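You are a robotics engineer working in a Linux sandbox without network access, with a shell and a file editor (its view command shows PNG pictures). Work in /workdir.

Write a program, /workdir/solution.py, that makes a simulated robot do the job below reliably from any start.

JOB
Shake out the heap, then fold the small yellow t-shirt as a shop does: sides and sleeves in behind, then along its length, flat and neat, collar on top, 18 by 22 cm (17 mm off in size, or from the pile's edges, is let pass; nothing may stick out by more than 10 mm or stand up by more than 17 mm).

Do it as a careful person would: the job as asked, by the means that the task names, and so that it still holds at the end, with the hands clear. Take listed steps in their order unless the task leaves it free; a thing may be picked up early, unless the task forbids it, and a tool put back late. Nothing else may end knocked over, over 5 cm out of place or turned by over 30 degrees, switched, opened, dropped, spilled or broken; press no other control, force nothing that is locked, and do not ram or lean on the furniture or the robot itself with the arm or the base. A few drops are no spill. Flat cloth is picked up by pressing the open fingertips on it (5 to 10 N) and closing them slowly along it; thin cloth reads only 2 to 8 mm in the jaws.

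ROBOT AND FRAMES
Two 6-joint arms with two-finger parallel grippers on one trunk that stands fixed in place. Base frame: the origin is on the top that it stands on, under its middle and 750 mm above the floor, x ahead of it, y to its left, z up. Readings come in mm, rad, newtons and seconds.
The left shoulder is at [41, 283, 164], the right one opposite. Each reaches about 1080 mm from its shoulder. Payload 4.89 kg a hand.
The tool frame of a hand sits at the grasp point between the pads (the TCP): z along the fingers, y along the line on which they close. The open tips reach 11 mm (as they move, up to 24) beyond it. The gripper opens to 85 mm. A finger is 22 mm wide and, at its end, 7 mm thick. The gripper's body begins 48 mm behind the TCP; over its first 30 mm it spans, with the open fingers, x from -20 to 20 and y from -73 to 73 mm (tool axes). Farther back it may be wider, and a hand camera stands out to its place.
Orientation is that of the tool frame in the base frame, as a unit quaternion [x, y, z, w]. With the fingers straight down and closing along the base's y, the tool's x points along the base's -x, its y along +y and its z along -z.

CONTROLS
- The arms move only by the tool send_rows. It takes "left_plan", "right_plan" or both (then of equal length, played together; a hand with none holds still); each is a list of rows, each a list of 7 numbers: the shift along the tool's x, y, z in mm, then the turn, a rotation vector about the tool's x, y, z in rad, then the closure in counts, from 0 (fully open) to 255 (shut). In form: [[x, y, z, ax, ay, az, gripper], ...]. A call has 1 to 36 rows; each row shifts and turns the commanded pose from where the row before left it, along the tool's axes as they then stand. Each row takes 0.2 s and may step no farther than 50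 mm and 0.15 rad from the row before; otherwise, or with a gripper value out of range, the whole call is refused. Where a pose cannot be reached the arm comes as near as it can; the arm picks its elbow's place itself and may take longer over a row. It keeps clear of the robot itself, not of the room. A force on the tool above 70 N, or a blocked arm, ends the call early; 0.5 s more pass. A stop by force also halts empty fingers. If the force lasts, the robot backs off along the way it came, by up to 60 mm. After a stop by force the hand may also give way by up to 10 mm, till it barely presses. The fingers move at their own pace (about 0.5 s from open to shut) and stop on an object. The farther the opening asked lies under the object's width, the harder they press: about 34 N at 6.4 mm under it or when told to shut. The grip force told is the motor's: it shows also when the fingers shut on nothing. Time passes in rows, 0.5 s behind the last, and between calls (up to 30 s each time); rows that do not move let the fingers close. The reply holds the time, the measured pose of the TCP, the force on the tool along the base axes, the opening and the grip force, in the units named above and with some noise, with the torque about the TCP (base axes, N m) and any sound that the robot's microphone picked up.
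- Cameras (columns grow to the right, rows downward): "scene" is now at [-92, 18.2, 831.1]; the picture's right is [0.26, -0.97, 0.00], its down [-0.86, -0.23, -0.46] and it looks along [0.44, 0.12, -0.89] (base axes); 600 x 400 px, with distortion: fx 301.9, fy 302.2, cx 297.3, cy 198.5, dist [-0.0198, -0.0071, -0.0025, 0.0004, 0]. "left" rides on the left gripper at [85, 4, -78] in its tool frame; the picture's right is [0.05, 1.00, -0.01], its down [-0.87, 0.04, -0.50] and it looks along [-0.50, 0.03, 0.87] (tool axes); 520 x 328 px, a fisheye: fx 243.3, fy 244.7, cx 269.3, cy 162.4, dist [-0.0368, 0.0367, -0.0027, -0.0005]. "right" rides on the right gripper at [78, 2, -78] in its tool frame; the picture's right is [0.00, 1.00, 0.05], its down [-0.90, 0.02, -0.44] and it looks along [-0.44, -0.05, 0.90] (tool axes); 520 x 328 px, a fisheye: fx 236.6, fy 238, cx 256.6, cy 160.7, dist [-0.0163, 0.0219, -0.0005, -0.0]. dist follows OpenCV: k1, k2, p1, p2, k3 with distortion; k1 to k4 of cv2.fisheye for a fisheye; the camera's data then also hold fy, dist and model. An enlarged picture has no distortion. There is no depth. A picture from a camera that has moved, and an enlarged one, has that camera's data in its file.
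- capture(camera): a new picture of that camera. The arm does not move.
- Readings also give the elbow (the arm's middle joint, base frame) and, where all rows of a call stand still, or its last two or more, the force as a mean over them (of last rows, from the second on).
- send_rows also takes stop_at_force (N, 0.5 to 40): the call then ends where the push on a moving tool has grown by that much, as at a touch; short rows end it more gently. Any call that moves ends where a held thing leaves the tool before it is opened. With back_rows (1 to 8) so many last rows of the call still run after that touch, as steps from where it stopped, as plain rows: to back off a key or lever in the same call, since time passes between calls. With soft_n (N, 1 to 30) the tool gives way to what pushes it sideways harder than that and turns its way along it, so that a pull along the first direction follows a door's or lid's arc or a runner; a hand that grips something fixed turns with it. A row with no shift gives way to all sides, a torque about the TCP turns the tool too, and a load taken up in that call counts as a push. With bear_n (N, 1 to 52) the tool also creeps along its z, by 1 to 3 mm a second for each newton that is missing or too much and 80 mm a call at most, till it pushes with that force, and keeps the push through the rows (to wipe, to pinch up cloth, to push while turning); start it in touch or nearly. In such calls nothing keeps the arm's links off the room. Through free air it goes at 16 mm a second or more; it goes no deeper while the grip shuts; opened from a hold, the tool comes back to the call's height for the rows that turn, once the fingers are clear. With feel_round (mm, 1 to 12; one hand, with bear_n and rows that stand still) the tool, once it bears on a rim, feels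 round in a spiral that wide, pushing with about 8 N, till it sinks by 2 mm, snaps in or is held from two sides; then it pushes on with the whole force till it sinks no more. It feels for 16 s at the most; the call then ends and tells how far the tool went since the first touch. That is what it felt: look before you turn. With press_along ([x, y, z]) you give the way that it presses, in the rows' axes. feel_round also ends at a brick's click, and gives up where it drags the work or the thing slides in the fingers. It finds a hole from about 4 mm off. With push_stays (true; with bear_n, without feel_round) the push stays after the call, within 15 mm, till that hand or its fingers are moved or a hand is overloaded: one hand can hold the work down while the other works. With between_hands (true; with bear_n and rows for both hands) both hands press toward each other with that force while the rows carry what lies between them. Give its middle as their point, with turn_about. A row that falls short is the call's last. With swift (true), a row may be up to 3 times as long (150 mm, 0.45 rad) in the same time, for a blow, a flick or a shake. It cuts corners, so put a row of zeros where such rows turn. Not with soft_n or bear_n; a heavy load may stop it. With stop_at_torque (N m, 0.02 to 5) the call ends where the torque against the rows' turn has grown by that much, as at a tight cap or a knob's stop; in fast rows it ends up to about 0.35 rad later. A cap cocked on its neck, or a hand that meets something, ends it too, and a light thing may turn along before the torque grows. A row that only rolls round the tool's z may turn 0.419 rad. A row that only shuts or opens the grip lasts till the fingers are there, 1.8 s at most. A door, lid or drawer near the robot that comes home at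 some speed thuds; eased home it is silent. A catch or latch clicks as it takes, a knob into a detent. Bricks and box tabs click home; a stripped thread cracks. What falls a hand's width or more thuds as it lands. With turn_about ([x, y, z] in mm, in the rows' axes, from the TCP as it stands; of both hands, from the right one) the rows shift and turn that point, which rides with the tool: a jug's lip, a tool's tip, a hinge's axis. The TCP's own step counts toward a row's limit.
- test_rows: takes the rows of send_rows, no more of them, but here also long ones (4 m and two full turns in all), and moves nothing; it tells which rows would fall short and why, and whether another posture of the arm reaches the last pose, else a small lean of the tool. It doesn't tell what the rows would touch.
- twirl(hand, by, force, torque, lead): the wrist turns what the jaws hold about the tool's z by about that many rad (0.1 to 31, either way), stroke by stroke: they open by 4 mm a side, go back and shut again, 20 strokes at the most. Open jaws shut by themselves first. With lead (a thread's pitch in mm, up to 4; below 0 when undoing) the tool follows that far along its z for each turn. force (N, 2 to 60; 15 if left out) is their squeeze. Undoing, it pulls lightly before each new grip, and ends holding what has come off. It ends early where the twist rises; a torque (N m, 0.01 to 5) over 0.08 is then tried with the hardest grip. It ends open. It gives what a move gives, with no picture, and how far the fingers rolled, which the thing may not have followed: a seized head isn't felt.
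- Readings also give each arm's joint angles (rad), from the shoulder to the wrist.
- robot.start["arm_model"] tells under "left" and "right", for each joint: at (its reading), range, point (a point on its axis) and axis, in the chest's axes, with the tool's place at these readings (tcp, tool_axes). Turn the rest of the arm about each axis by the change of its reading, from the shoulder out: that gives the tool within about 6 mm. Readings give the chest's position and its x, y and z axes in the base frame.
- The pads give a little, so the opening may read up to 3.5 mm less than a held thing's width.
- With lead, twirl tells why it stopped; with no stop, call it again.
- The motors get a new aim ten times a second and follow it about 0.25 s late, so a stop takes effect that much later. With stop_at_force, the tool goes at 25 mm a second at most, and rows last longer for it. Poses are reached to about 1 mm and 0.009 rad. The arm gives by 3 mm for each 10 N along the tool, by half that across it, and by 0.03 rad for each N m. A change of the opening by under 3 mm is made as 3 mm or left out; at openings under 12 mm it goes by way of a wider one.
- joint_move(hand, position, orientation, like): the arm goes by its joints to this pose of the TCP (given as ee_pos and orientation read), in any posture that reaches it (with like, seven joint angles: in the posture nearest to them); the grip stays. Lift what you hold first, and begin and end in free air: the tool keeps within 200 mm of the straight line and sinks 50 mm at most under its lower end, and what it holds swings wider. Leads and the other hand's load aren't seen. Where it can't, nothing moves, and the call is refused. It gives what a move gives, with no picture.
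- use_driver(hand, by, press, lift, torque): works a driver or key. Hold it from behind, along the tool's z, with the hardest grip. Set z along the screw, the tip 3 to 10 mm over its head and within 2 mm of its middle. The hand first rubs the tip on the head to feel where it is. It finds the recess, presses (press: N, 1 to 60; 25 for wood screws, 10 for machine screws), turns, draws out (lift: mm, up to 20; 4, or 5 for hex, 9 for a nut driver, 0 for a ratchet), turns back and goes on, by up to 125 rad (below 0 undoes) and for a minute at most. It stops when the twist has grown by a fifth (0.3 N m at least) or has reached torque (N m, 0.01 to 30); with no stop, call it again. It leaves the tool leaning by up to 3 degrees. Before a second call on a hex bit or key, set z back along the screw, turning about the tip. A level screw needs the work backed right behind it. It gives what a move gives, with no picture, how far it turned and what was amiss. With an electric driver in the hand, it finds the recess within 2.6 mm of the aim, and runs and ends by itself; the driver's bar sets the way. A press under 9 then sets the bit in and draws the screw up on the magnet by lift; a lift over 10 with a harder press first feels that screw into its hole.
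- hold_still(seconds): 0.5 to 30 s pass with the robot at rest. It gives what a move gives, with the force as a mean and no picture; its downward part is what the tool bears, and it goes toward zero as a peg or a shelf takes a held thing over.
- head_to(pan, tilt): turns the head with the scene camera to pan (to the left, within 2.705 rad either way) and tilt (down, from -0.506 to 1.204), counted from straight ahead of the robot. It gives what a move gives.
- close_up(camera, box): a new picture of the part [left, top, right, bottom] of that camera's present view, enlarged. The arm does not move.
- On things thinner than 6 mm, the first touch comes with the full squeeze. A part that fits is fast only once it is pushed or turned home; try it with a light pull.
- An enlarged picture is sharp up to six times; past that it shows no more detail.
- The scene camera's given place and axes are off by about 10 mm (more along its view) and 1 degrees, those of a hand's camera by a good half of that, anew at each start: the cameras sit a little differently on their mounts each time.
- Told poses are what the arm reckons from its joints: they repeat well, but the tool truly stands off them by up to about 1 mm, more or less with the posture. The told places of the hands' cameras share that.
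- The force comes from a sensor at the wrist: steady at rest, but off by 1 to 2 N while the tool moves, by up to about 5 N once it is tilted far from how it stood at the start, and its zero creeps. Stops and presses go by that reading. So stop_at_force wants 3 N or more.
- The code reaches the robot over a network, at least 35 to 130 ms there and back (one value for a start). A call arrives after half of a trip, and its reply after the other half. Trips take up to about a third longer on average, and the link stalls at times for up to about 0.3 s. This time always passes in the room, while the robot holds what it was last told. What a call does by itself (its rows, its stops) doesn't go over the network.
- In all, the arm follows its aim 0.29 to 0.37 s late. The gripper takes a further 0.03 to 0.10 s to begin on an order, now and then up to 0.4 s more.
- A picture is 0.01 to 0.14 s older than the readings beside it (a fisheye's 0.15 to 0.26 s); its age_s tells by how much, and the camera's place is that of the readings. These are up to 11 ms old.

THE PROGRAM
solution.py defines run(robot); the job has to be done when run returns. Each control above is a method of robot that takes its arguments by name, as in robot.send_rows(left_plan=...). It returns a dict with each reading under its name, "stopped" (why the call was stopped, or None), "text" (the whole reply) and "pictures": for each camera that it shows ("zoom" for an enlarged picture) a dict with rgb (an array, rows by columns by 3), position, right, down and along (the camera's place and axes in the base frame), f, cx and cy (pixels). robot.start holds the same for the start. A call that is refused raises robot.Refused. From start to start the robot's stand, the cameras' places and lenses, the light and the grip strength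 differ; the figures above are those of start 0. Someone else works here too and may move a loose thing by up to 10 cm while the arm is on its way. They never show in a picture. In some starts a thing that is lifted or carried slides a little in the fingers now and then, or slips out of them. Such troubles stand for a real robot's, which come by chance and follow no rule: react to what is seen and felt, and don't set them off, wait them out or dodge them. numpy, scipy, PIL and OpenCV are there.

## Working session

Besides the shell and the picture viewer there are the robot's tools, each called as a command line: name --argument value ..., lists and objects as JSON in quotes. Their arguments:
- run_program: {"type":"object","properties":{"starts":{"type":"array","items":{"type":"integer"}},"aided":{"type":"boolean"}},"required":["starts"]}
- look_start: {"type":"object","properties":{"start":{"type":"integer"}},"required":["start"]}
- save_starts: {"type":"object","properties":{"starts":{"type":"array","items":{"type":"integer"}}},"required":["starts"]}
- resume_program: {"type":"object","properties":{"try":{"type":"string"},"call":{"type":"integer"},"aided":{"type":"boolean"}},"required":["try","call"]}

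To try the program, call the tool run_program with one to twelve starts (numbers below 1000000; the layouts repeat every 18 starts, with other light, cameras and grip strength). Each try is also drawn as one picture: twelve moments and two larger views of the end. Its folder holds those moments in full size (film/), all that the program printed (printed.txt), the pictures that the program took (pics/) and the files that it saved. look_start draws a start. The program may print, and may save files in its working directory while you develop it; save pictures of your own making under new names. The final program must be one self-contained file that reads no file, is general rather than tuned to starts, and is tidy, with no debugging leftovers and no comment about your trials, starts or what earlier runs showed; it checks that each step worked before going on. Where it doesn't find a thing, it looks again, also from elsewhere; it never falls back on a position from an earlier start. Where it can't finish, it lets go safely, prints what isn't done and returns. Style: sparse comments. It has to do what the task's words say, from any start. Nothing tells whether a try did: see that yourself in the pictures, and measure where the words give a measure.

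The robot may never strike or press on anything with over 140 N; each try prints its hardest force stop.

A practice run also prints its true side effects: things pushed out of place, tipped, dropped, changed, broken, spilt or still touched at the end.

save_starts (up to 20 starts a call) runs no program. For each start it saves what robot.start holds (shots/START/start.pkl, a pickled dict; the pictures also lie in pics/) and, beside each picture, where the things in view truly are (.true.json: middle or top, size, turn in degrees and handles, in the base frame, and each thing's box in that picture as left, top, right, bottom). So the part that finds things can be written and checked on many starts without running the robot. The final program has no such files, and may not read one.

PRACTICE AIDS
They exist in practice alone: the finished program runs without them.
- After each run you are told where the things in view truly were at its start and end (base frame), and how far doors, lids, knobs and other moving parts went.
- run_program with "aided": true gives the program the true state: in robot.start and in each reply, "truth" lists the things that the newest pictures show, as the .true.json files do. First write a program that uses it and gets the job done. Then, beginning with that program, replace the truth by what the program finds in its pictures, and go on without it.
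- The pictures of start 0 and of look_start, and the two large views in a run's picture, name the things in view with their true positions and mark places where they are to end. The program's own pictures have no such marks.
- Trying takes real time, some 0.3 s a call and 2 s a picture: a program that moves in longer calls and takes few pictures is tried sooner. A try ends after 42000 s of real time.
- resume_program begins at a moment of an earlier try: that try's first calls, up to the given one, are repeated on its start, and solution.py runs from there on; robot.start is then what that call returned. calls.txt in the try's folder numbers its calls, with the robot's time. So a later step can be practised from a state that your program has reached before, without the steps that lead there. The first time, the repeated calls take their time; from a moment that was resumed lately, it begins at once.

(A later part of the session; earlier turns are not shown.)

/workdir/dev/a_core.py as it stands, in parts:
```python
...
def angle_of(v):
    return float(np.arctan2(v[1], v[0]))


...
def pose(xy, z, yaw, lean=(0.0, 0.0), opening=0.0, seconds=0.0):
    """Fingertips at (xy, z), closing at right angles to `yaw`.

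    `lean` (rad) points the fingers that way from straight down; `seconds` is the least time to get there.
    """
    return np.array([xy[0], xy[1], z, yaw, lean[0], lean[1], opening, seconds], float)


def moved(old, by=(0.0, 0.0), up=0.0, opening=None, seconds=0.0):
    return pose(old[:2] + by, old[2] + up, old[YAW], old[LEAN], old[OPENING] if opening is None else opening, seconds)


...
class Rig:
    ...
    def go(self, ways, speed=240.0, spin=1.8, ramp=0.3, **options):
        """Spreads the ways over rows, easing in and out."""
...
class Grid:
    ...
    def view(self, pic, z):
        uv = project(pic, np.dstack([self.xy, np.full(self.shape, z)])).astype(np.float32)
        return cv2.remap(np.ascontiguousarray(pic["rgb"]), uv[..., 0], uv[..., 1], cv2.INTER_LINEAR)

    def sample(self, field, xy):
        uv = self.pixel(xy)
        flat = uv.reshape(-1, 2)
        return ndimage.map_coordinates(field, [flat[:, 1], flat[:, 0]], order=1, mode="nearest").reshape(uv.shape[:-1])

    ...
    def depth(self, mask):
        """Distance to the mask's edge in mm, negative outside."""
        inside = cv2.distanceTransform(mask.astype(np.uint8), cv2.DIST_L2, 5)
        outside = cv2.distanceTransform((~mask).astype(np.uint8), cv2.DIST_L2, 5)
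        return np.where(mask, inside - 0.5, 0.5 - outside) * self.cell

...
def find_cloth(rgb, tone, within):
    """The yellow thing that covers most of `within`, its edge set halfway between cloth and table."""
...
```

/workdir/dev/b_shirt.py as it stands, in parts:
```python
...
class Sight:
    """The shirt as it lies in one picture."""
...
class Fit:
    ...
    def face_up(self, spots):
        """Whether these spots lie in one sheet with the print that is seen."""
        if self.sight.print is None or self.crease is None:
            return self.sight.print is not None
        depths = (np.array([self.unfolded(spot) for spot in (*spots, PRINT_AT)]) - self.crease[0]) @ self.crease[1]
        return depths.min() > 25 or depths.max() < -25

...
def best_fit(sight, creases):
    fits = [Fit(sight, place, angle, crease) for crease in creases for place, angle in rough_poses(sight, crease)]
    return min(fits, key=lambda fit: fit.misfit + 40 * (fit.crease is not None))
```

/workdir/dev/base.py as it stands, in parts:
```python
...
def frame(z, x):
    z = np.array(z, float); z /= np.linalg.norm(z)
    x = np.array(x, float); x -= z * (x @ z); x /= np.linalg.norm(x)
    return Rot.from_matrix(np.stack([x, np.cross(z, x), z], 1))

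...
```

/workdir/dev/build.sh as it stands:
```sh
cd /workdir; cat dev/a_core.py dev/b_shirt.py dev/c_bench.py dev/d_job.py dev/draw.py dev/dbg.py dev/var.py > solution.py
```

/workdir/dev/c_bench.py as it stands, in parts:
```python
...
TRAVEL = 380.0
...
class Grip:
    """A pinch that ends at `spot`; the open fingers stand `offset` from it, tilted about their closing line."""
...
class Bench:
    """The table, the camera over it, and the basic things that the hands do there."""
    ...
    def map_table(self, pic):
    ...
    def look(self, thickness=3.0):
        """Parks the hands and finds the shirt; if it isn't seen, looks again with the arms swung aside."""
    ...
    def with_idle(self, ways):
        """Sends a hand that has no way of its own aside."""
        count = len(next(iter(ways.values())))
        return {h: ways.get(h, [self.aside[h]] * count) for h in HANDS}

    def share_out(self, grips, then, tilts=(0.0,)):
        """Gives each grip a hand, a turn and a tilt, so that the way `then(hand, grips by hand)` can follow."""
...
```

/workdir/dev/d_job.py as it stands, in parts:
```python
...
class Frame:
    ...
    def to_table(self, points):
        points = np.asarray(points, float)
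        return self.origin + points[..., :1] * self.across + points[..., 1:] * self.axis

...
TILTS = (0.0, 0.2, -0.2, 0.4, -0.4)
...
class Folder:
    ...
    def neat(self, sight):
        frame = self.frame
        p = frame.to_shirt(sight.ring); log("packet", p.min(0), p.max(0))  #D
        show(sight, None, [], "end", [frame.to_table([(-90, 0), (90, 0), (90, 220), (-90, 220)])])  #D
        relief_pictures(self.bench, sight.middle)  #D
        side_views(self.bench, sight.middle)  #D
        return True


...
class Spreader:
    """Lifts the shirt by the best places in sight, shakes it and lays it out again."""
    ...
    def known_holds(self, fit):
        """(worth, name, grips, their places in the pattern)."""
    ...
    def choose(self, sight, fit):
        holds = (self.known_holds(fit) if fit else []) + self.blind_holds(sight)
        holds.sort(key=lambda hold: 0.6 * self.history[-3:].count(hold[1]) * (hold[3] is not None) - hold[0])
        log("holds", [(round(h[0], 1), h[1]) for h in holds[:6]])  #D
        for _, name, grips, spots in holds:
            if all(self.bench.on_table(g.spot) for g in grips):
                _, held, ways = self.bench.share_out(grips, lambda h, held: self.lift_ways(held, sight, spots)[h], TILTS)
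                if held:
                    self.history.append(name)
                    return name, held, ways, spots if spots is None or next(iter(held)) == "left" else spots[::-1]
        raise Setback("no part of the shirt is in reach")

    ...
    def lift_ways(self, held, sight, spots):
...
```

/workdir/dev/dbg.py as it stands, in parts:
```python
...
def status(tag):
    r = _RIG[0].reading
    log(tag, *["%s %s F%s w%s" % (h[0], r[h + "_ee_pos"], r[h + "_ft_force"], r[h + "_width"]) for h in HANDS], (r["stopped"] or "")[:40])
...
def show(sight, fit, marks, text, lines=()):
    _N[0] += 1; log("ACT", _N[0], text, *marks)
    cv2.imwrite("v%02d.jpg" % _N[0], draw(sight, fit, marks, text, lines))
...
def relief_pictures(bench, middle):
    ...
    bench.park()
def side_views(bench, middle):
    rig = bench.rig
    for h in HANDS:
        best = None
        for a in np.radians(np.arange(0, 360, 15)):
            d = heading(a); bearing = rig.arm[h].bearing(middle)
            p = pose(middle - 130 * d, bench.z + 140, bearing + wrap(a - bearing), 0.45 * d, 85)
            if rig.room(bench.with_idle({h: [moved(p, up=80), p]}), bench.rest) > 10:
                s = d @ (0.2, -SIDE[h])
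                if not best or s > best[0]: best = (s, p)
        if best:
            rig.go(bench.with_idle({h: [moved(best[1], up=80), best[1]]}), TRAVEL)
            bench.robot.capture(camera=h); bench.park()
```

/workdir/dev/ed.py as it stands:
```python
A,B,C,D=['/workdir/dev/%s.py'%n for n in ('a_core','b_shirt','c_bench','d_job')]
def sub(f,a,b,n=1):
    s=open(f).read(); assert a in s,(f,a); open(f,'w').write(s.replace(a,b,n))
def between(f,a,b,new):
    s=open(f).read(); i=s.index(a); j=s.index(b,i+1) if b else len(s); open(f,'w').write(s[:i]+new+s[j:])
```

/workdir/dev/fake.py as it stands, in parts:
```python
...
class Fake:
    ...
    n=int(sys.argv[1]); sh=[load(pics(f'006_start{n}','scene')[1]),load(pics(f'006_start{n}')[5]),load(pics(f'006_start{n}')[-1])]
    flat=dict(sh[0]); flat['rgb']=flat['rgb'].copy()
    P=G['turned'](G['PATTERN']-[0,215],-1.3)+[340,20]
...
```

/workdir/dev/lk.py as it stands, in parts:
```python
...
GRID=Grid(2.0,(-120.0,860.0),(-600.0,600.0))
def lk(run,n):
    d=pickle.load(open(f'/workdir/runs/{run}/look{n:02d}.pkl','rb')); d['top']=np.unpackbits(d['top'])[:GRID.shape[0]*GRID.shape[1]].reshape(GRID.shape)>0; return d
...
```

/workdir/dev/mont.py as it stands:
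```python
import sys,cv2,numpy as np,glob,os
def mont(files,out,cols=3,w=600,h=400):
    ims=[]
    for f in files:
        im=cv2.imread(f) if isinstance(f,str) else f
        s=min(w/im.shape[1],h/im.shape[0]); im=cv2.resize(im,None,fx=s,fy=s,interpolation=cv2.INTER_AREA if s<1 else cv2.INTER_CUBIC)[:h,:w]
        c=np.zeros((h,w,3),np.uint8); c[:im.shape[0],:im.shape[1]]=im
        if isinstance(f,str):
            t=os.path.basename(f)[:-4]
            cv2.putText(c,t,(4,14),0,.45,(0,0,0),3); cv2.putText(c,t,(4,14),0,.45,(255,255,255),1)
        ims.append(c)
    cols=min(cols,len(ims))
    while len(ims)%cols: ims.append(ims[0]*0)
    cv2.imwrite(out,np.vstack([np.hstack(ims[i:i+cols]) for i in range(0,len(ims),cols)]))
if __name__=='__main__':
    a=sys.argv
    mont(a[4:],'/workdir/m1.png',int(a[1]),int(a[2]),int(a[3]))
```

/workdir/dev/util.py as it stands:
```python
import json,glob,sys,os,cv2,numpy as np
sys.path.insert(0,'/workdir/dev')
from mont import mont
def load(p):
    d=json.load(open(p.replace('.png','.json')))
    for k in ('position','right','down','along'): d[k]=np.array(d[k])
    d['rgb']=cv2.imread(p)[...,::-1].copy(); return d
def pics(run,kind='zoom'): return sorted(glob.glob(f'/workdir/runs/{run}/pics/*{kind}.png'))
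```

View /workdir/m1.png

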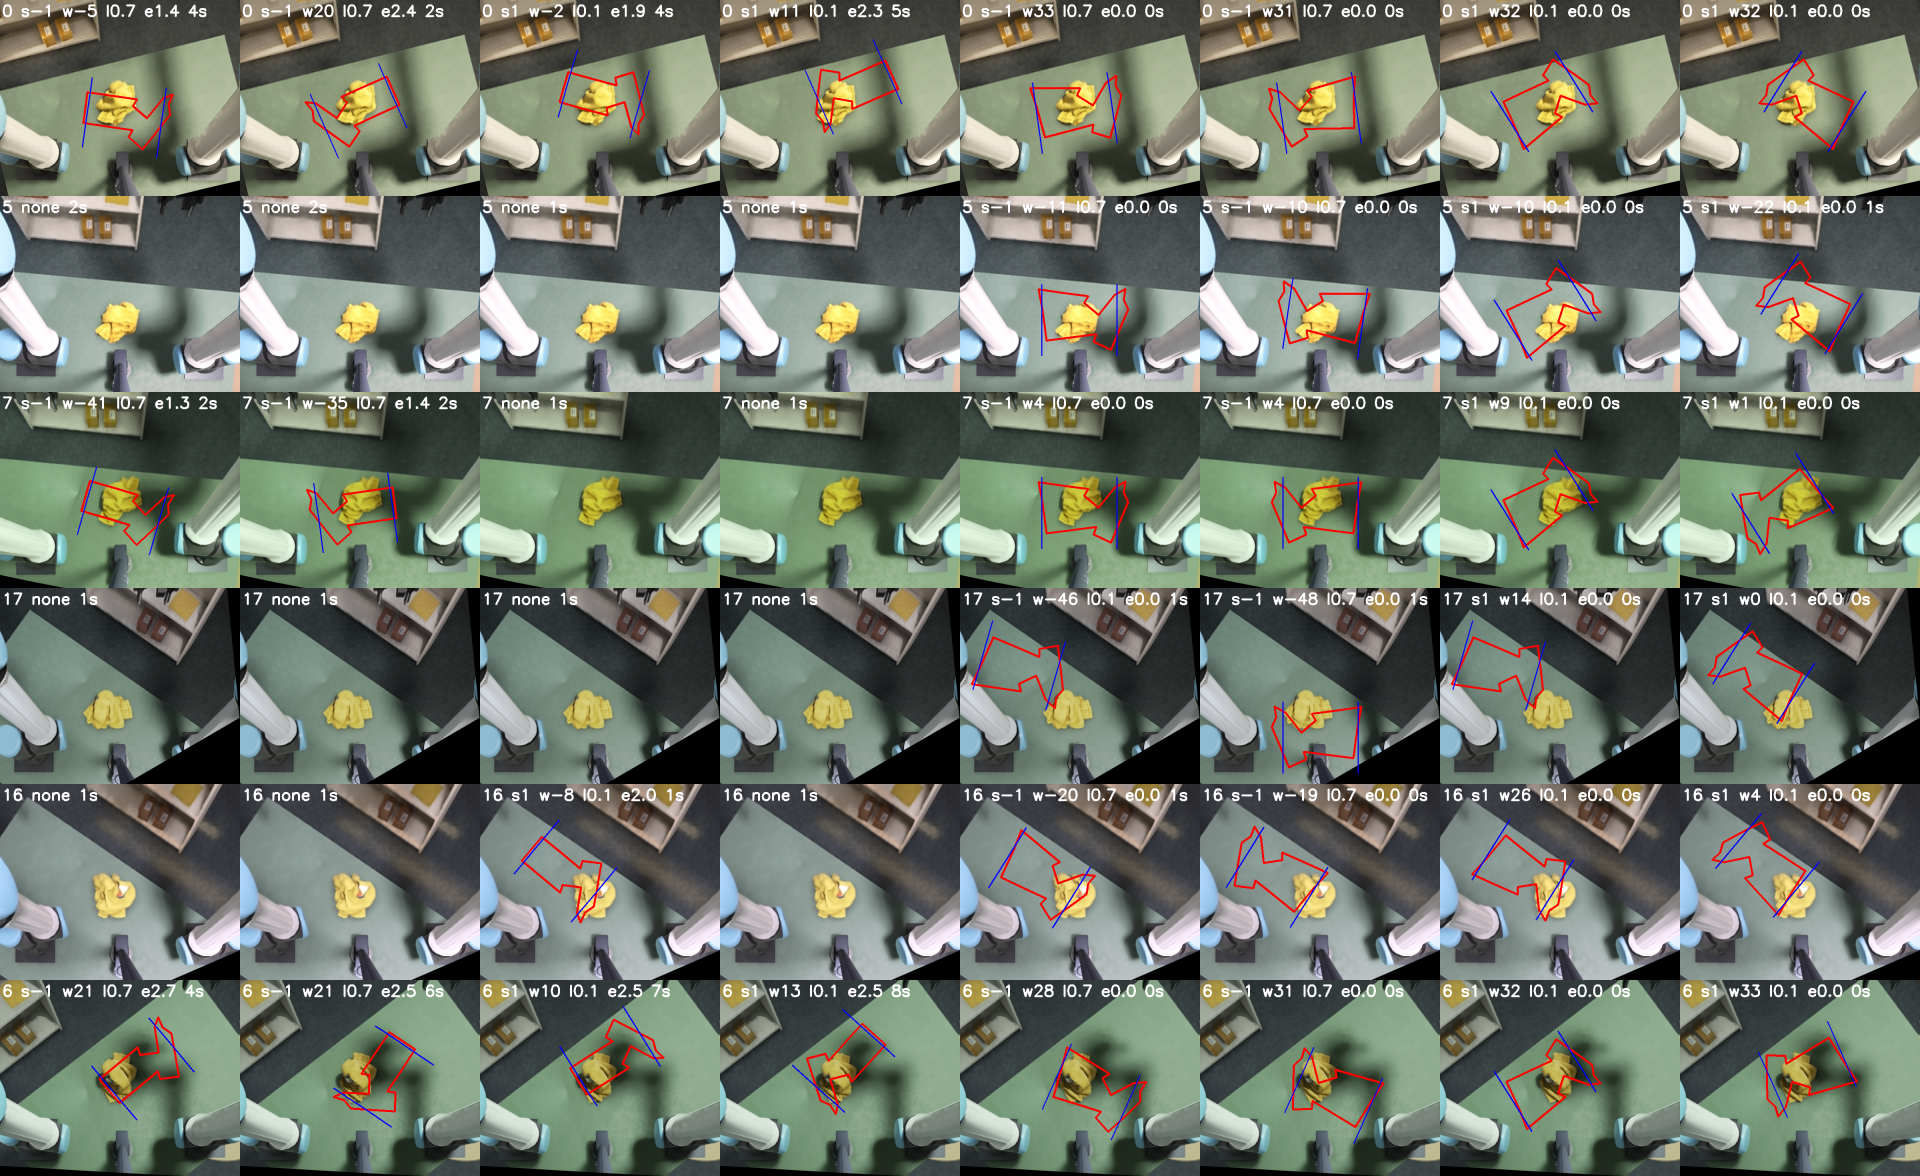

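```bash
cd /workdir && cat > /tmp/e.py <<'EOF'
exec(open('/workdir/dev/ed.py').read())
sub(D,'''        side_views(self.bench, sight.middle)  #D
''','''        side_views(self.bench, sight.middle)  #D
        pat_test(self.bench, frame, p[:, 1].max())  #D
''')
sub('/workdir/dev/dbg.py','def side_views','''def pat_test(bench, frame, top):
    rig = bench.rig
    spots = frame.to_table([(-58, top - 14), (0, top - 14), (58, top - 14), (50, top - 70), (-50, top - 70)])
    def way(h, held):
        return [pose(s, bench.z + up, held[h].yaw, opening=22, seconds=0.3) for s in spots for up in (55, 8, 8, 55)]
    _, held, ways = bench.share_out([Grip(spots[0], angle_of(frame.axis))], way)
    if not held: return
    rig.go(bench.with_idle({h: [moved(w[0], up=60)] for h, w in ways.items()}), TRAVEL)
    rig.go({h: w[:3] for h, w in ways.items()}); status("pat")
    rig.go({h: w[3:] for h, w in ways.items()})
    sight = bench.look(10); show(sight, None, [], "patted"); relief_pictures(bench, sight.middle)
def side_views''')
EOF
python3 /tmp/e.py && sh dev/build.sh && python3 dev/fake.py 0 | cut -c1-200 | tail -40
```

```text
[194.9|   5] span 380.01 392.2
[196.0|   5] stretched l [310.0, 196.1, 391.1] F[0.4, 0.0, 0.3] w4 r [310.0, -196.1, 391.1] F[0.1, 0.0, -0.2] w4 
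[198.1|   5] front 0
[198.1|   5] lay 1 32.44 [202.1, 19.2] 1.01 [-0.8, 0.5]
[203.0|   5] laid l [303.9, 186.8, 31.2] F[0.4, 0.0, 0.3] w4 r [96.1, -145.8, 31.2] F[0.1, 0.0, -0.2] w4 
[206.3|   6] look 0 1.02 85.26
[206.3|   6] holds [(np.float64(3.3), ('corner', 'neck', 1)), (np.float64(3.3), ('corner', 'neck', 1)), (np.float64(3.4), ('corner', 'shoulder', 1)), (np.float64(3.4), ('corner', 'shoulder', 1)), (np.
[206.3|   6] ACT 8 ('corner', 'shoulder', 1) [182.0, -168.0] [522.0, -58.0]
[208.6|   6] astray 0.0
[210.3|   6] down l [177.2, -169.5, 21.8] F[0.4, 0.0, 0.3] w40 r [517.2, -59.5, 21.8] F[0.1, 0.0, -0.2] w40 
[212.6|   6] pinched l [182.0, -168.0, 21.8] F[0.4, 0.0, 0.3] w4 r [522.0, -58.0, 21.8] F[0.1, 0.0, -0.2] w4 
[216.1|   6] span 357.35 370.36
[217.2|   6] stretched l [310.0, 185.2, 419.4] F[0.4, 0.0, 0.3] w4 r [310.0, -185.2, 419.4] F[0.1, 0.0, -0.2] w4 
[219.3|   6] front 0
[219.3|   6] lay 1 31.37 [189.5, -9.2] 2.13 [-0.8, -0.5]
[224.4|   6] laid l [89.4, 146.6, 31.2] F[0.4, 0.0, 0.3] w4 r [285.6, -167.6, 31.2] F[0.1, 0.0, -0.2] w4 
[227.7|   7] look 0 1.02 85.26
[227.7|   7] holds [(np.float64(3.3), ('corner', 'neck', 1)), (np.float64(3.3), ('corner', 'neck', 1)), (np.float64(3.7), ('corner', 'yoke', 1)), (np.float64(3.7), ('corner', 'yoke', 1)), (np.float64(
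[227.7|   7] ACT 9 ('corner', 'yoke', 1) [182.0, -168.0] [532.0, -20.0]
[229.6|   7] astray 0.0
[231.3|   7] down l [527.4, -21.8, 21.8] F[0.4, 0.0, 0.3] w40 r [181.8, -168.2, 23.5] F[0.1, 0.0, -0.2] w40 
[233.6|   7] pinched l [532.0, -19.9, 21.8] F[0.4, 0.0, 0.3] w4 r [186.4, -166.3, 23.5] F[0.1, 0.0, -0.2] w4 
[236.9|   7] span 380.01 392.2
[238.0|   7] stretched l [310.0, 196.1, 391.1] F[0.4, 0.0, 0.3] w4 r [310.0, -196.1, 391.1] F[0.1, 0.0, -0.2] w4 
[240.1|   7] front 0
[240.1|   7] lay 1 32.44 [202.1, 19.2] 1.01 [-0.8, 0.5]
[245.0|   7] laid l [303.9, 186.8, 31.2] F[0.4, 0.0, 0.3] w4 r [96.1, -145.8, 31.2] F[0.1, 0.0, -0.2] w4 
[248.3|   7] look 0 1.02 85.26
[248.3|   8] holds [(np.float64(3.3), ('corner', 'neck', 1)), (np.float64(3.3), ('corner', 'neck', 1)), (np.float64(3.4), ('corner', 'shoulder', 1)), (np.float64(3.4), ('corner', 'shoulder', 1)), (np.
[248.3|   8] ACT 10 ('corner', 'shoulder', 1) [182.0, -168.0] [522.0, -58.0]
[250.6|   8] astray 0.0
[252.3|   8] down l [177.2, -169.5, 21.8] F[0.4, 0.0, 0.3] w40 r [517.2, -59.5, 21.8] F[0.1, 0.0, -0.2] w40 
[254.6|   8] pinched l [182.0, -168.0, 21.8] F[0.4, 0.0, 0.3] w4 r [522.0, -58.0, 21.8] F[0.1, 0.0, -0.2] w4 
[258.1|   8] span 357.35 370.36
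[259.2|   8] stretched l [310.0, 185.2, 419.4] F[0.4, 0.0, 0.3] w4 r [310.0, -185.2, 419.4] F[0.1, 0.0, -0.2] w4 
[261.3|   8] front 0
[261.3|   8] lay 1 31.37 [189.5, -9.2] 2.13 [-0.8, -0.5]
[266.4|   8] laid l [89.4, 146.6, 31.2] F[0.4, 0.0, 0.3] w4 r [285.6, -167.6, 31.2] F[0.1, 0.0, -0.2] w4 
[269.7|   8] ACT 11 gave up
```

```bash
cd /workdir && python3 - <<'EOF'
s=open('dev/fake.py').read()
i=s.index("    flat=dict(sh[0])")
s=s[:i]+'''    base=sh[0]; sh=sh[:1]
    def shot(P,mark=None):
        f=dict(base); f['rgb']=f['rgb'].copy()
        put=lambda P,c:cv2.fillPoly(f['rgb'],[np.round(16*G['project'](f,np.c_[G['turned'](P-[0,215],-1.3)+[390,20],0*P[:,0]])).astype(np.int32)],c,shift=4)
        f['rgb'][cv2.dilate((G['yellowness'](f['rgb'])>0.22).astype(np.uint8),np.ones((5,5)))>0]=f['rgb'][240,300]
        put(P,(230,200,60))
        if mark is not None: put(np.array([(-25,-25),(25,-25),(0,30)])+mark,(60,80,150))
        sh.append(f)
    P=G['PATTERN']; shot(P); shot(P,(0,250)); shot(np.maximum(P,(-90,0))); shot(np.clip(P,(-90,0),(90,500))); shot(np.clip(P,(-90,0),(90,216)),(0,170))
    G['run'](Fake(n,sh)); print(open('log.txt').read())
'''
open('dev/fake.py','w').write(s)
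EOF
python3 dev/fake.py 0 | cut -c1-200 | grep -vE "down|pinched|stretched|holds" | tail -40
```

```text
[115.7|   3] laid l [350.1, 284.0, 25.7] F[0.4, 0.0, 0.3] w4 r [546.7, -157.6, 25.7] F[0.1, 0.0, -0.2] w4 
[118.8|   3] look 0 0.79 83.39
[118.8|   3] ACT 4 ('corner', 'cuff', 1) [232.0, -168.0] [542.0, -170.0]
[121.1|   3] astray 0.0
[128.6|   3] span 310.01 322.96
[131.8|   3] front 0
[131.8|   4] lay 1 -4.96 [162.6, 1.3] 1.43 [-1.0, 0.1]
[137.3|   4] laid l [182.7, 161.5, 31.1] F[0.4, 0.0, 0.3] w4 r [137.7, -158.3, 31.1] F[0.1, 0.0, -0.2] w4 
[141.0|   4] look 0 0.56 244.6
[141.0|   5] ACT 5 tip [174.0, 40.0]
[143.5|   5] astray 0.0
[152.9|   5] lay 0 28.26 [368.4, -245.2] 0.15 [0.2, -1.0]
[158.0|   5] laid l [368.7, -247.6, 31.2] F[0.4, 0.0, 0.3] w4 r [420.0, -430.0, 363.9] F[0.1, 0.0, -0.2] w36 
[161.5|   5] look 0 0.29 None
[161.5|   5] ACT 6 tip [216.0, -110.0]
[163.4|   5] astray 0.0
[174.5|   5] lay 0 31.42 [353.2, 231.1] 3.05 [0.1, 1.0]
[179.8|   5] laid l [420.0, 430.0, 364.0] F[0.4, 0.0, 0.3] w36 r [353.4, 233.4, 31.2] F[0.1, 0.0, -0.2] w4 
[183.3|   5] look 0 0.29 None
[183.3|   5] ACT 7 tip [216.0, -110.0]
[185.2|   5] astray 0.0
[196.3|   5] lay 0 31.42 [353.2, 231.1] 3.05 [0.1, 1.0]
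[201.6|   5] laid l [420.0, 430.0, 364.0] F[0.4, 0.0, 0.3] w36 r [353.4, 233.4, 31.2] F[0.1, 0.0, -0.2] w4 
[205.1|   5] look 0 0.29 None
[205.1|   5] ACT 8 tip [216.0, -110.0]
[207.0|   6] astray 0.0
[218.1|   6] lay 0 31.42 [353.2, 231.1] 3.05 [0.1, 1.0]
[223.4|   6] laid l [420.0, 430.0, 364.0] F[0.4, 0.0, 0.3] w36 r [353.4, 233.4, 31.2] F[0.1, 0.0, -0.2] w4 
[226.9|   6] look 0 0.29 None
[226.9|   6] ACT 9 tip [216.0, -110.0]
[228.8|   6] astray 0.0
[239.9|   6] lay 0 31.42 [353.2, 231.1] 3.05 [0.1, 1.0]
[245.2|   6] laid l [420.0, 430.0, 364.0] F[0.4, 0.0, 0.3] w36 r [353.4, 233.4, 31.2] F[0.1, 0.0, -0.2] w4 
[248.7|   6] look 0 0.29 None
[248.7|   6] ACT 10 tip [216.0, -110.0]
[250.6|   6] astray 0.0
[261.7|   6] lay 0 31.42 [353.2, 231.1] 3.05 [0.1, 1.0]
[267.0|   6] laid l [420.0, 430.0, 364.0] F[0.4, 0.0, 0.3] w36 r [353.4, 233.4, 31.2] F[0.1, 0.0, -0.2] w4 
[270.5|   6] ACT 11 gave up
```

```bash
cd /workdir && cut -c1-200 /tmp/f/log.txt| grep -vE "down|pinched|stretched" | head -32; sed -i 's/return self.sight.print is not None$/return self.sight.print is not None/' dev/b_shirt.py; python3 dev/mont.py 4 400 400 /tmp/f/v0[1-4].jpg
```

```text
[  0.0|   0] variant {'shoulder_bite': 22, 'rise': 0.85, 'snap': 1, 'extra': 0}
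[  3.6|   0] tip left [171.7, 150.3, 140.0] [7.9, -1.0] 0.32
[  3.6|   0] tip right [171.7, -150.3, 140.0] [-6.1, 12.8] 0.39
[  5.9|   0] tip left [431.7, 208.3, 45.0] [-1.9, -8.6] 0.22
[  5.9|   0] tip right [507.5, -265.2, 45.0] [-3.5, -17.0] 0.23
[ 21.7|   0] tip left [138.3, 150.4, 140.0] [9.9, -15.8] 0.34
[ 21.7|   0] tip right [138.3, -150.2, 140.0] [-8.0, -2.0] 0.33
[ 24.0|   0] tip left [412.8, 265.2, 45.0] [0.4, -9.8] 0.22
[ 24.0|   0] tip right [469.6, -265.1, 45.0] [-2.5, 15.4] 0.22
[ 39.6|   0] tip left [171.7, 116.9, 140.0] [12.6, 23.9] 0.36
[ 39.6|   0] tip right [171.7, -116.9, 140.0] [-20.8, -19.2] 0.31
[ 41.9|   0] tip left [393.9, 227.2, 45.0] [10.1, -18.2] 0.24
[ 41.9|   0] tip right [507.5, -227.3, 45.0] [-18.0, -10.0] 0.26
[ 55.6|   0] survey [-3.7000000000000064, -3.6999999999999993, -3.7000000000000064, -3.7000000000000064, -3.7000000000000064, -3.7000000000000064] [0.0, 0.0, 0.0, 0.0, 0.0, 0.0] []
[ 55.6|   1] look 0 0.22 None
[ 55.6|   1] holds [(np.float64(0.1), 'tip'), (np.float64(0.1), 'tip'), (np.float64(0.1), 'tip'), (np.float64(0.1), 'tip'), (np.float64(0.1), 'tip'), (np.float64(0.0), 'tip')]
[ 55.6|   1] ACT 1 tip [264.0, 100.0]
[ 57.5|   1] astray 0.0
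[ 68.6|   1] lay 0 31.74 [318.9, -231.6] -0.05 [-0.1, -1.0]
[ 73.9|   1] laid l [318.8, -234.0, 31.2] F[0.4, 0.0, 0.3] w4 r [420.0, -430.0, 364.0] F[0.1, 0.0, -0.2] w36 
[ 77.4|   1] look 0 1.02 60.07
[ 77.4|   1] holds [(np.float64(3.8), ('corner', 'yoke', 1)), (np.float64(3.8), ('corner', 'yoke', 1)), (np.float64(3.5), ('corner', 'shoulder', 1)), (np.float64(3.5), ('corner', 'shoulder', 1)), (np.
[ 77.4|   1] ACT 2 ('corner', 'cuff', 1) [232.0, -168.0] [542.0, -170.0]
[ 79.7|   1] astray 0.0
[ 87.2|   1] span 310.01 322.96
[ 90.4|   1] front 0
[ 90.4|   2] lay 1 -4.96 [162.6, 1.3] 1.43 [-1.0, 0.1]
[ 95.9|   2] laid l [182.7, 161.5, 31.1] F[0.4, 0.0, 0.3] w4 r [137.7, -158.3, 31.1] F[0.1, 0.0, -0.2] w4 
[ 99.6|   3] look 0 1.02 60.07
[ 99.6|   3] holds [(np.float64(5.8), ('hem', 'yoke', 1)), (np.float64(5.8), ('hem', 'yoke', 1)), (np.float64(3.8), ('corner', 'yoke', 1)), (np.float64(3.8), ('corner', 'yoke', 1)), (np.float64(3.5), 
[ 99.6|   3] ACT 3 ('corner', 'cuff', -1) [232.0, -168.0] [422.0, 260.0]
[101.5|   3] astray 0.0
```

```bash
cd /workdir && cat > /tmp/t.py <<'EOF'
exec(open('/workdir/dev/lk.py').read())
class R: pass
r=R(); r.start=pickle.load(open(f'/workdir/shots/0/start.pkl','rb')); b=Bench(r); b.z=-5
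pic=r.start['pictures']['scene']; b.map_table(pic); f=Folder(b); s=Spreader(b,f)
d=pickle.load(open('/tmp/f/look03.pkl','rb')); top=np.unpackbits(d['top'])[:b.top.size].reshape(b.top.shape)>0
rgb=GRID.view(d['pic'],0); sight=Sight(GRID,rgb,find_cloth(rgb,d['tone'],top)); fit=best_fit(sight,[None])
for w,name,grips,spots in s.known_holds(fit)[:6]:
    print(name,[g.spot for g in grips],[GRID.sample(GRID.depth(top),g.spot) for g in grips],b.share_out(grips,lambda h,held:s.lift_ways(held,sight,spots)[h],TILTS)[0])
EOF
python3 /tmp/t.py
```

```text
('hem', 'yoke', 1) [array([ 218., -120.]), array([582., -22.])] [array(199., dtype=float32), array(-15.393799, dtype=float32)] 2.9042639408347553
('hem', 'yoke', 1) [array([170.,  54.]), array([534., 154.])] [array(151., dtype=float32), array(-11., dtype=float32)] 2.4514812022715105
('corner', 'yoke', 1) [array([ 232., -168.]), array([582., -22.])] [array(200.55669, dtype=float32), array(-15.393799, dtype=float32)] 2.906764743373641
('corner', 'yoke', 1) [array([156., 100.]), array([534., 154.])] [array(137., dtype=float32), array(-11., dtype=float32)] 2.588608387664801
('corner', 'shoulder', 1) [array([ 232., -168.]), array([574., -60.])] [array(200.55669, dtype=float32), array(1., dtype=float32)] 2.904165396354936
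('corner', 'shoulder', 1) [array([156., 100.]), array([504., 182.])] [array(137., dtype=float32), array(10.5876, dtype=float32)] 2.5152686937421707
```

```bash
cd /workdir && sed -i 's/-1.3)+\[390,20\]/0.3)+[380,-20]/' dev/fake.py && sed -i 's/log("holds", \[(round(h\[0\], 1), h\[1\]) for h in holds\[:6\]\])/log("holds", *["%.1f %s;" % (h[0], h[1] if h[3] is None else "-".join(map(str, h[1]))) for h in holds[:5]])/' dev/d_job.py && sh dev/build.sh && python3 dev/fake.py 0 | cut -c1-200 | grep -vE "down|pinched|stretched| tip " | head -50
```

```text
[  0.0|   0] variant {'shoulder_bite': 22, 'rise': 0.85, 'snap': 1, 'extra': 0}
[ 55.6|   0] survey [-3.7000000000000064, -3.6999999999999993, -3.7000000000000064, -3.7000000000000064, -3.7000000000000064, -3.7000000000000064] [0.0, 0.0, 0.0, 0.0, 0.0, 0.0] []
[ 55.6|   1] look 0 0.22 None
[ 55.6|   1] holds 0.1 tip; 0.1 tip; 0.1 tip; 0.1 tip; 0.1 tip;
[ 57.5|   1] astray 0.0
[ 68.6|   1] lay 0 31.74 [318.9, -231.6] -0.05 [-0.1, -1.0]
[ 73.9|   1] laid l [318.8, -234.0, 31.2] F[0.4, 0.0, 0.3] w4 r [420.0, -430.0, 364.0] F[0.1, 0.0, -0.2] w36 
[ 77.4|   1] look 0 1.02 85.66
[ 77.4|   1] holds 3.7 corner-yoke-1; 3.7 corner-yoke-1; 3.4 corner-shoulder-1; 3.4 corner-shoulder-1; 3.3 corner-neck-1;
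[ 77.4|   1] ACT 2 ('corner', 'yoke', 1) [574.0, -172.0] [416.0, 172.0]
[ 79.3|   1] astray 0.0
[ 86.4|   1] span 378.55 392.2
[ 89.6|   1] front 0
[ 89.6|   2] lay 1 32.44 [202.1, 19.2] 1.01 [-0.8, 0.5]
[ 94.5|   2] laid l [303.9, 186.8, 31.2] F[0.4, 0.0, 0.3] w4 r [96.1, -145.8, 31.2] F[0.1, 0.0, -0.2] w4 
[ 97.8|   2] look 0 1.02 85.66
[ 97.8|   2] holds 5.7 hem-yoke-1; 5.7 hem-yoke-1; 3.4 corner-shoulder-1; 3.4 corner-shoulder-1; 3.3 corner-neck-1;
[ 97.8|   2] ACT 3 ('hem', 'yoke', 1) [528.0, -186.0] [416.0, 172.0]
[ 99.5|   2] astray 0.0
[106.4|   2] span 375.11 374.0
[108.5|   2] front 160
[108.5|   7] last lay 1 8.65 [265.4, -137.9] 1.99 [-0.9, -0.4] 0.1 [418.0, -288.8] [-0.4, 0.9]
[113.2|   7] laid l [187.2, 32.0, 31.2] F[0.4, 0.0, 0.3] w4 r [339.3, -309.7, 31.2] F[0.1, 0.0, -0.2] w4 
[116.3|   7] look 1 0.79 75.79
[116.3|   7] half 75.79 crease [0, 0, 0, 0, 0, 1, 0, 0, 0, 0, 0, -1, -1, 0, 0, 1, 0, 0, 0, 1, 0, 0, 0] body [155, 155, 156, 156, 155, 155, 155, 156, 156, 155, 155, 156] hem [0, 1, 0, 0, 0, 0, 0, -1, -
[116.3|   7] ACT 4 fold 0.4 [0.0, 0.0] [562.8, -173.8] [557.6, 125.6] [484.5, -198.0] [319.7, 52.1]
[118.2|   7] astray 0.0
[125.5|   7] folded l [310.8, 49.3, 30.9] F[0.4, 0.0, 0.3] w4 r [475.5, -200.8, 30.9] F[0.1, 0.0, -0.2] w4 
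[128.4|   8] look 2 0.55 248.33
[128.4|   8] strip [90, 91, 91, 89, 90, 90, 91, 91, 90, 90, 90, 90, 90, 92, 92, 92, 92, 90, 90, 90, 91, 91, 91] [-89, -91, -90, -90, -91, -90, -90, -92, -92, -91, -90, -91, -90, -90, -90, -91, -90, -9
[134.2|   8] top 423.72 [[68.0, 406.5], [-68.0, 404.5]]
[134.2|   8] ACT 5 fold 0.4 [0.2, 0.2] [393.7, 161.6] [264.3, 119.7] [494.7, -166.5] [364.2, -204.6]
[136.5|   8] astray 0.0
[144.6|   8] folded l [501.4, -172.3, 36.5] F[0.4, 0.0, 0.3] w4 r [361.9, -213.1, 36.5] F[0.1, 0.0, -0.2] w4 
[147.9|   8] look 3 0.29 None
[147.9|   8] packet [-95.0, 0.7] [91.1, 219.8]
[147.9|   8] ACT 6 end
[165.3|   8] pat l [325.9, -46.3, 28.3] F[0.4, 0.0, 0.3] w22 r [419.9, -430.0, 364.0] F[0.1, 0.0, -0.2] w36 
[173.9|   8] ACT 7 patted
```

run_program --starts '[0,6,8,11,3,9,1,2,4,14]' --aided true

```text
start 0: the program ran to its end; ended at 130 s after 89 calls; force stops 0; side effects: none; picture: runs/012_start0/film.png
truly, at the start (base frame, mm): small yellow t-shirt middle [333.0, 21.0, 22.0], its own corners (two of the hem, then the upper outer ends) [[409.0, 45.0, -8.0], [341.0, 18.0, -9.0], [262.0, 104.0, -9.0], [405.0, -40.0, -9.0]], the middle of its top edge [247.0, 22.0, -5.0], 21% lying open
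truly, at the end (base frame, mm): small yellow t-shirt middle [348.0, 30.0, -5.0], its own corners (two of the hem, then the upper outer ends) [[199.0, 247.0, -8.0], [498.0, 255.0, -1.0], [580.0, -65.0, 7.0], [109.0, -87.0, -1.0]], the middle of its top edge [358.0, -163.0, -6.0], 95% lying open

start 6: the program ran to its end; ended at 215 s after 148 calls; force stops 0; side effects: none; picture: runs/012_start6/film.png
truly, at the start (base frame, mm): small yellow t-shirt middle [352.0, 19.0, 24.0], its own corners (two of the hem, then the upper outer ends) [[292.0, -31.0, -6.0], [344.0, 19.0, -6.0], [451.0, -30.0, -7.0], [263.0, 49.0, -7.0]], the middle of its top edge [433.0, 51.0, -3.0], 20% lying open
truly, at the end (base frame, mm): small yellow t-shirt middle [444.0, -165.0, 3.0], its own corners (two of the hem, then the upper outer ends) [[552.0, -224.0, 6.0], [493.0, -283.0, 0.0], [487.0, -133.0, 12.0], [433.0, -181.0, -2.0]], the middle of its top edge [505.0, -236.0, -2.0], 28% lying open

start 8: the program ran to its end; ended at 164 s after 100 calls; force stops 0; side effects: none; picture: runs/012_start8/film.png
truly, at the start (base frame, mm): small yellow t-shirt middle [402.0, 53.0, 20.0], its own corners (two of the hem, then the upper outer ends) [[395.0, -6.0, -4.0], [418.0, 32.0, 13.0], [480.0, -12.0, -7.0], [273.0, 41.0, -7.0]], the middle of its top edge [456.0, 66.0, -7.0], 21% lying open
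truly, at the end (base frame, mm): small yellow t-shirt middle [398.0, -27.0, -4.0], its own corners (two of the hem, then the upper outer ends) [[127.0, -13.0, 1.0], [288.0, -280.0, 3.0], [602.0, -163.0, -7.0], [352.0, 223.0, 0.0]], the middle of its top edge [563.0, 75.0, -7.0], 95% lying open

start 11: the program ran to its end; ended at 184 s after 129 calls; force stops 0; side effects: none; picture: runs/012_start11/film.png
truly, at the start (base frame, mm): small yellow t-shirt middle [307.0, 24.0, 23.0], its own corners (two of the hem, then the upper outer ends) [[380.0, -1.0, -5.0], [340.0, 43.0, -5.0], [305.0, 100.0, -6.0], [327.0, -75.0, -6.0]], the middle of its top edge [230.0, 68.0, -4.0], 20% lying open
truly, at the end (base frame, mm): small yellow t-shirt middle [447.0, 167.0, 5.0], its own corners (two of the hem, then the upper outer ends) [[540.0, 243.0, 2.0], [564.0, 176.0, 5.0], [438.0, 170.0, -2.0], [482.0, 128.0, 12.0]], the middle of its top edge [529.0, 224.0, 8.0], 28% lying open

start 3: the program ran to its end; ended at 196 s after 125 calls; force stops 0; side effects: none; picture: runs/012_start3/film.png
truly, at the start (base frame, mm): small yellow t-shirt middle [361.0, -33.0, 29.0], its own corners (two of the hem, then the upper outer ends) [[410.0, -25.0, -1.0], [398.0, -14.0, -1.0], [306.0, 44.0, -1.0], [446.0, -38.0, -1.0]], the middle of its top edge [346.0, -34.0, 3.0], 18% lying open
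truly, at the end (base frame, mm): small yellow t-shirt middle [401.0, -20.0, 6.0], its own corners (two of the hem, then the upper outer ends) [[429.0, 214.0, -1.0], [275.0, 144.0, 5.0], [224.0, -128.0, 10.0], [421.0, -128.0, 0.0]], the middle of its top edge [472.0, -203.0, -1.0], 69% lying open

start 9: the program ran to its end; ended at 169 s after 116 calls; force stops 0; side effects: none; picture: runs/012_start9/film.png
truly, at the start (base frame, mm): small yellow t-shirt middle [420.0, 11.0, 25.0], its own corners (two of the hem, then the upper outer ends) [[497.0, 19.0, -3.0], [438.0, 34.0, -3.0], [376.0, 88.0, -3.0], [469.0, -80.0, -4.0]], the middle of its top edge [327.0, 19.0, 1.0], 21% lying open
truly, at the end (base frame, mm): small yellow t-shirt middle [458.0, -1.0, 7.0], its own corners (two of the hem, then the upper outer ends) [[490.0, 114.0, 12.0], [561.0, 74.0, 3.0], [402.0, -7.0, 14.0], [450.0, 43.0, 5.0]], the middle of its top edge [520.0, 75.0, 1.0], 28% lying open
truly, parts that move: brown order carton back top flap turns from 90 (shut) to 0 (open) degrees: 0 at the start, 0 to 0 on the way, 0 at the end; brown order carton back wall turns from 90 (shut) to 0 (open) degrees: 178 at the start, 178 to 178 on the way, 178 at the end; brown order carton right top flap turns from 90 (shut) to 0 (open) degrees: -0 at the start, -0 to -0 on the way, -0 at the end; brown order carton right wall turns from 90 (shut) to 0 (open) degrees: 2 at the start, 2 to 2 on the way, 2 at the end; brown order carton back bottom flap turns from 90 (shut) to 0 (open) degrees: 0 at the start, 0 to 0 on the way, 0 at the end; brown order carton right bottom flap turns from 90 (shut) to 0 (open) degrees: -0 at the start, -0 to -0 on the way, -0 at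 the end

start 1: the program ran to its end; ended at 219 s after 129 calls; force stops 0; side effects: none; picture: runs/012_start1/film.png
truly, at the start (base frame, mm): small yellow t-shirt middle [262.0, 23.0, 33.0], its own corners (two of the hem, then the upper outer ends) [[321.0, 12.0, -1.0], [270.0, 0.0, 11.0], [210.0, 85.0, -2.0], [273.0, -64.0, 3.0]], the middle of its top edge [184.0, 32.0, -1.0], 18% lying open
truly, at the end (base frame, mm): small yellow t-shirt middle [378.0, 174.0, 2.0], its own corners (two of the hem, then the upper outer ends) [[608.0, 264.0, -1.0], [413.0, 439.0, 2.0], [336.0, 105.0, 10.0], [476.0, -40.0, -6.0]], the middle of its top edge [231.0, 45.0, -1.0], 80% lying open
truly, parts that move: brown order carton back bottom flap turns from 90 (shut) to 0 (open) degrees: 0 at the start, 0 to 0 on the way, 0 at the end

start 2: the program ran to its end; ended at 267 s after 143 calls; force stops 0; side effects: none; picture: runs/012_start2/film.png
truly, at the start (base frame, mm): small yellow t-shirt middle [384.0, 10.0, 27.0], its own corners (two of the hem, then the upper outer ends) [[448.0, -37.0, -4.0], [387.0, 2.0, -4.0], [410.0, 117.0, -4.0], [376.0, -84.0, -4.0]], the middle of its top edge [335.0, 81.0, 0.0], 21% lying open
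truly, at the end (base frame, mm): small yellow t-shirt middle [312.0, -7.0, 1.0], its own corners (two of the hem, then the upper outer ends) [[304.0, -237.0, -3.0], [140.0, -162.0, 0.0], [310.0, 47.0, -4.0], [508.0, -40.0, 2.0]], the middle of its top edge [384.0, 173.0, -1.0], 75% lying open

start 4: the program ran to its end; ended at 125 s after 88 calls; force stops 0; side effects: none; picture: runs/012_start4/film.png
truly, at the start (base frame, mm): small yellow t-shirt middle [380.0, -68.0, 33.0], its own corners (two of the hem, then the upper outer ends) [[361.0, 9.0, -2.0], [381.0, -71.0, 13.0], [313.0, -100.0, 23.0], [438.0, -88.0, -2.0]], the middle of its top edge [282.0, -81.0, 1.0], 15% lying open
truly, at the end (base frame, mm): small yellow t-shirt middle [402.0, -44.0, 2.0], its own corners (two of the hem, then the upper outer ends) [[352.0, -277.0, 1.0], [629.0, -202.0, -1.0], [342.0, -31.0, -2.0], [187.0, -13.0, 8.0]], the middle of its top edge [378.0, 159.0, -2.0], 75% lying open

start 14: the program ran to its end; ended at 194 s after 129 calls; force stops 0; side effects: none; picture: runs/012_start14/film.png
truly, at the start (base frame, mm): small yellow t-shirt middle [256.0, -21.0, 32.0], its own corners (two of the hem, then the upper outer ends) [[314.0, -76.0, 1.0], [258.0, -29.0, 1.0], [294.0, 82.0, 1.0], [237.0, -114.0, 1.0]], the middle of its top edge [215.0, 55.0, 5.0], 21% lying open
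truly, at the end (base frame, mm): small yellow t-shirt middle [320.0, 71.0, 13.0], its own corners (two of the hem, then the upper outer ends) [[305.0, -67.0, 9.0], [235.0, 32.0, 9.0], [321.0, 53.0, 10.0], [322.0, 109.0, 9.0]], the middle of its top edge [276.0, -13.0, 7.0], 28% lying open
truly, parts that move: brown order carton right top flap turns from 90 (shut) to 0 (open) degrees: -0 at the start, -0 to -0 on the way, -0 at the end; brown order carton back top flap turns from 90 (shut) to 0 (open) degrees: 0 at the start, 0 to 0 on the way, 0 at the end; brown order carton right wall turns from 90 (shut) to 0 (open) degrees: 2 at the start, 2 to 2 on the way, 2 at the end; brown order carton back wall turns from 90 (shut) to 0 (open) degrees: 178 at the start, 178 to 178 on the way, 178 at the end; brown order carton right bottom flap turns from 90 (shut) to 0 (open) degrees: -0 at the start, -0 to -0 on the way, -0 at the end; brown order carton back bottom flap turns from 90 (shut) to 0 (open) degrees: 0 at the start, 0 to 0 on the way, 0 at the end
```

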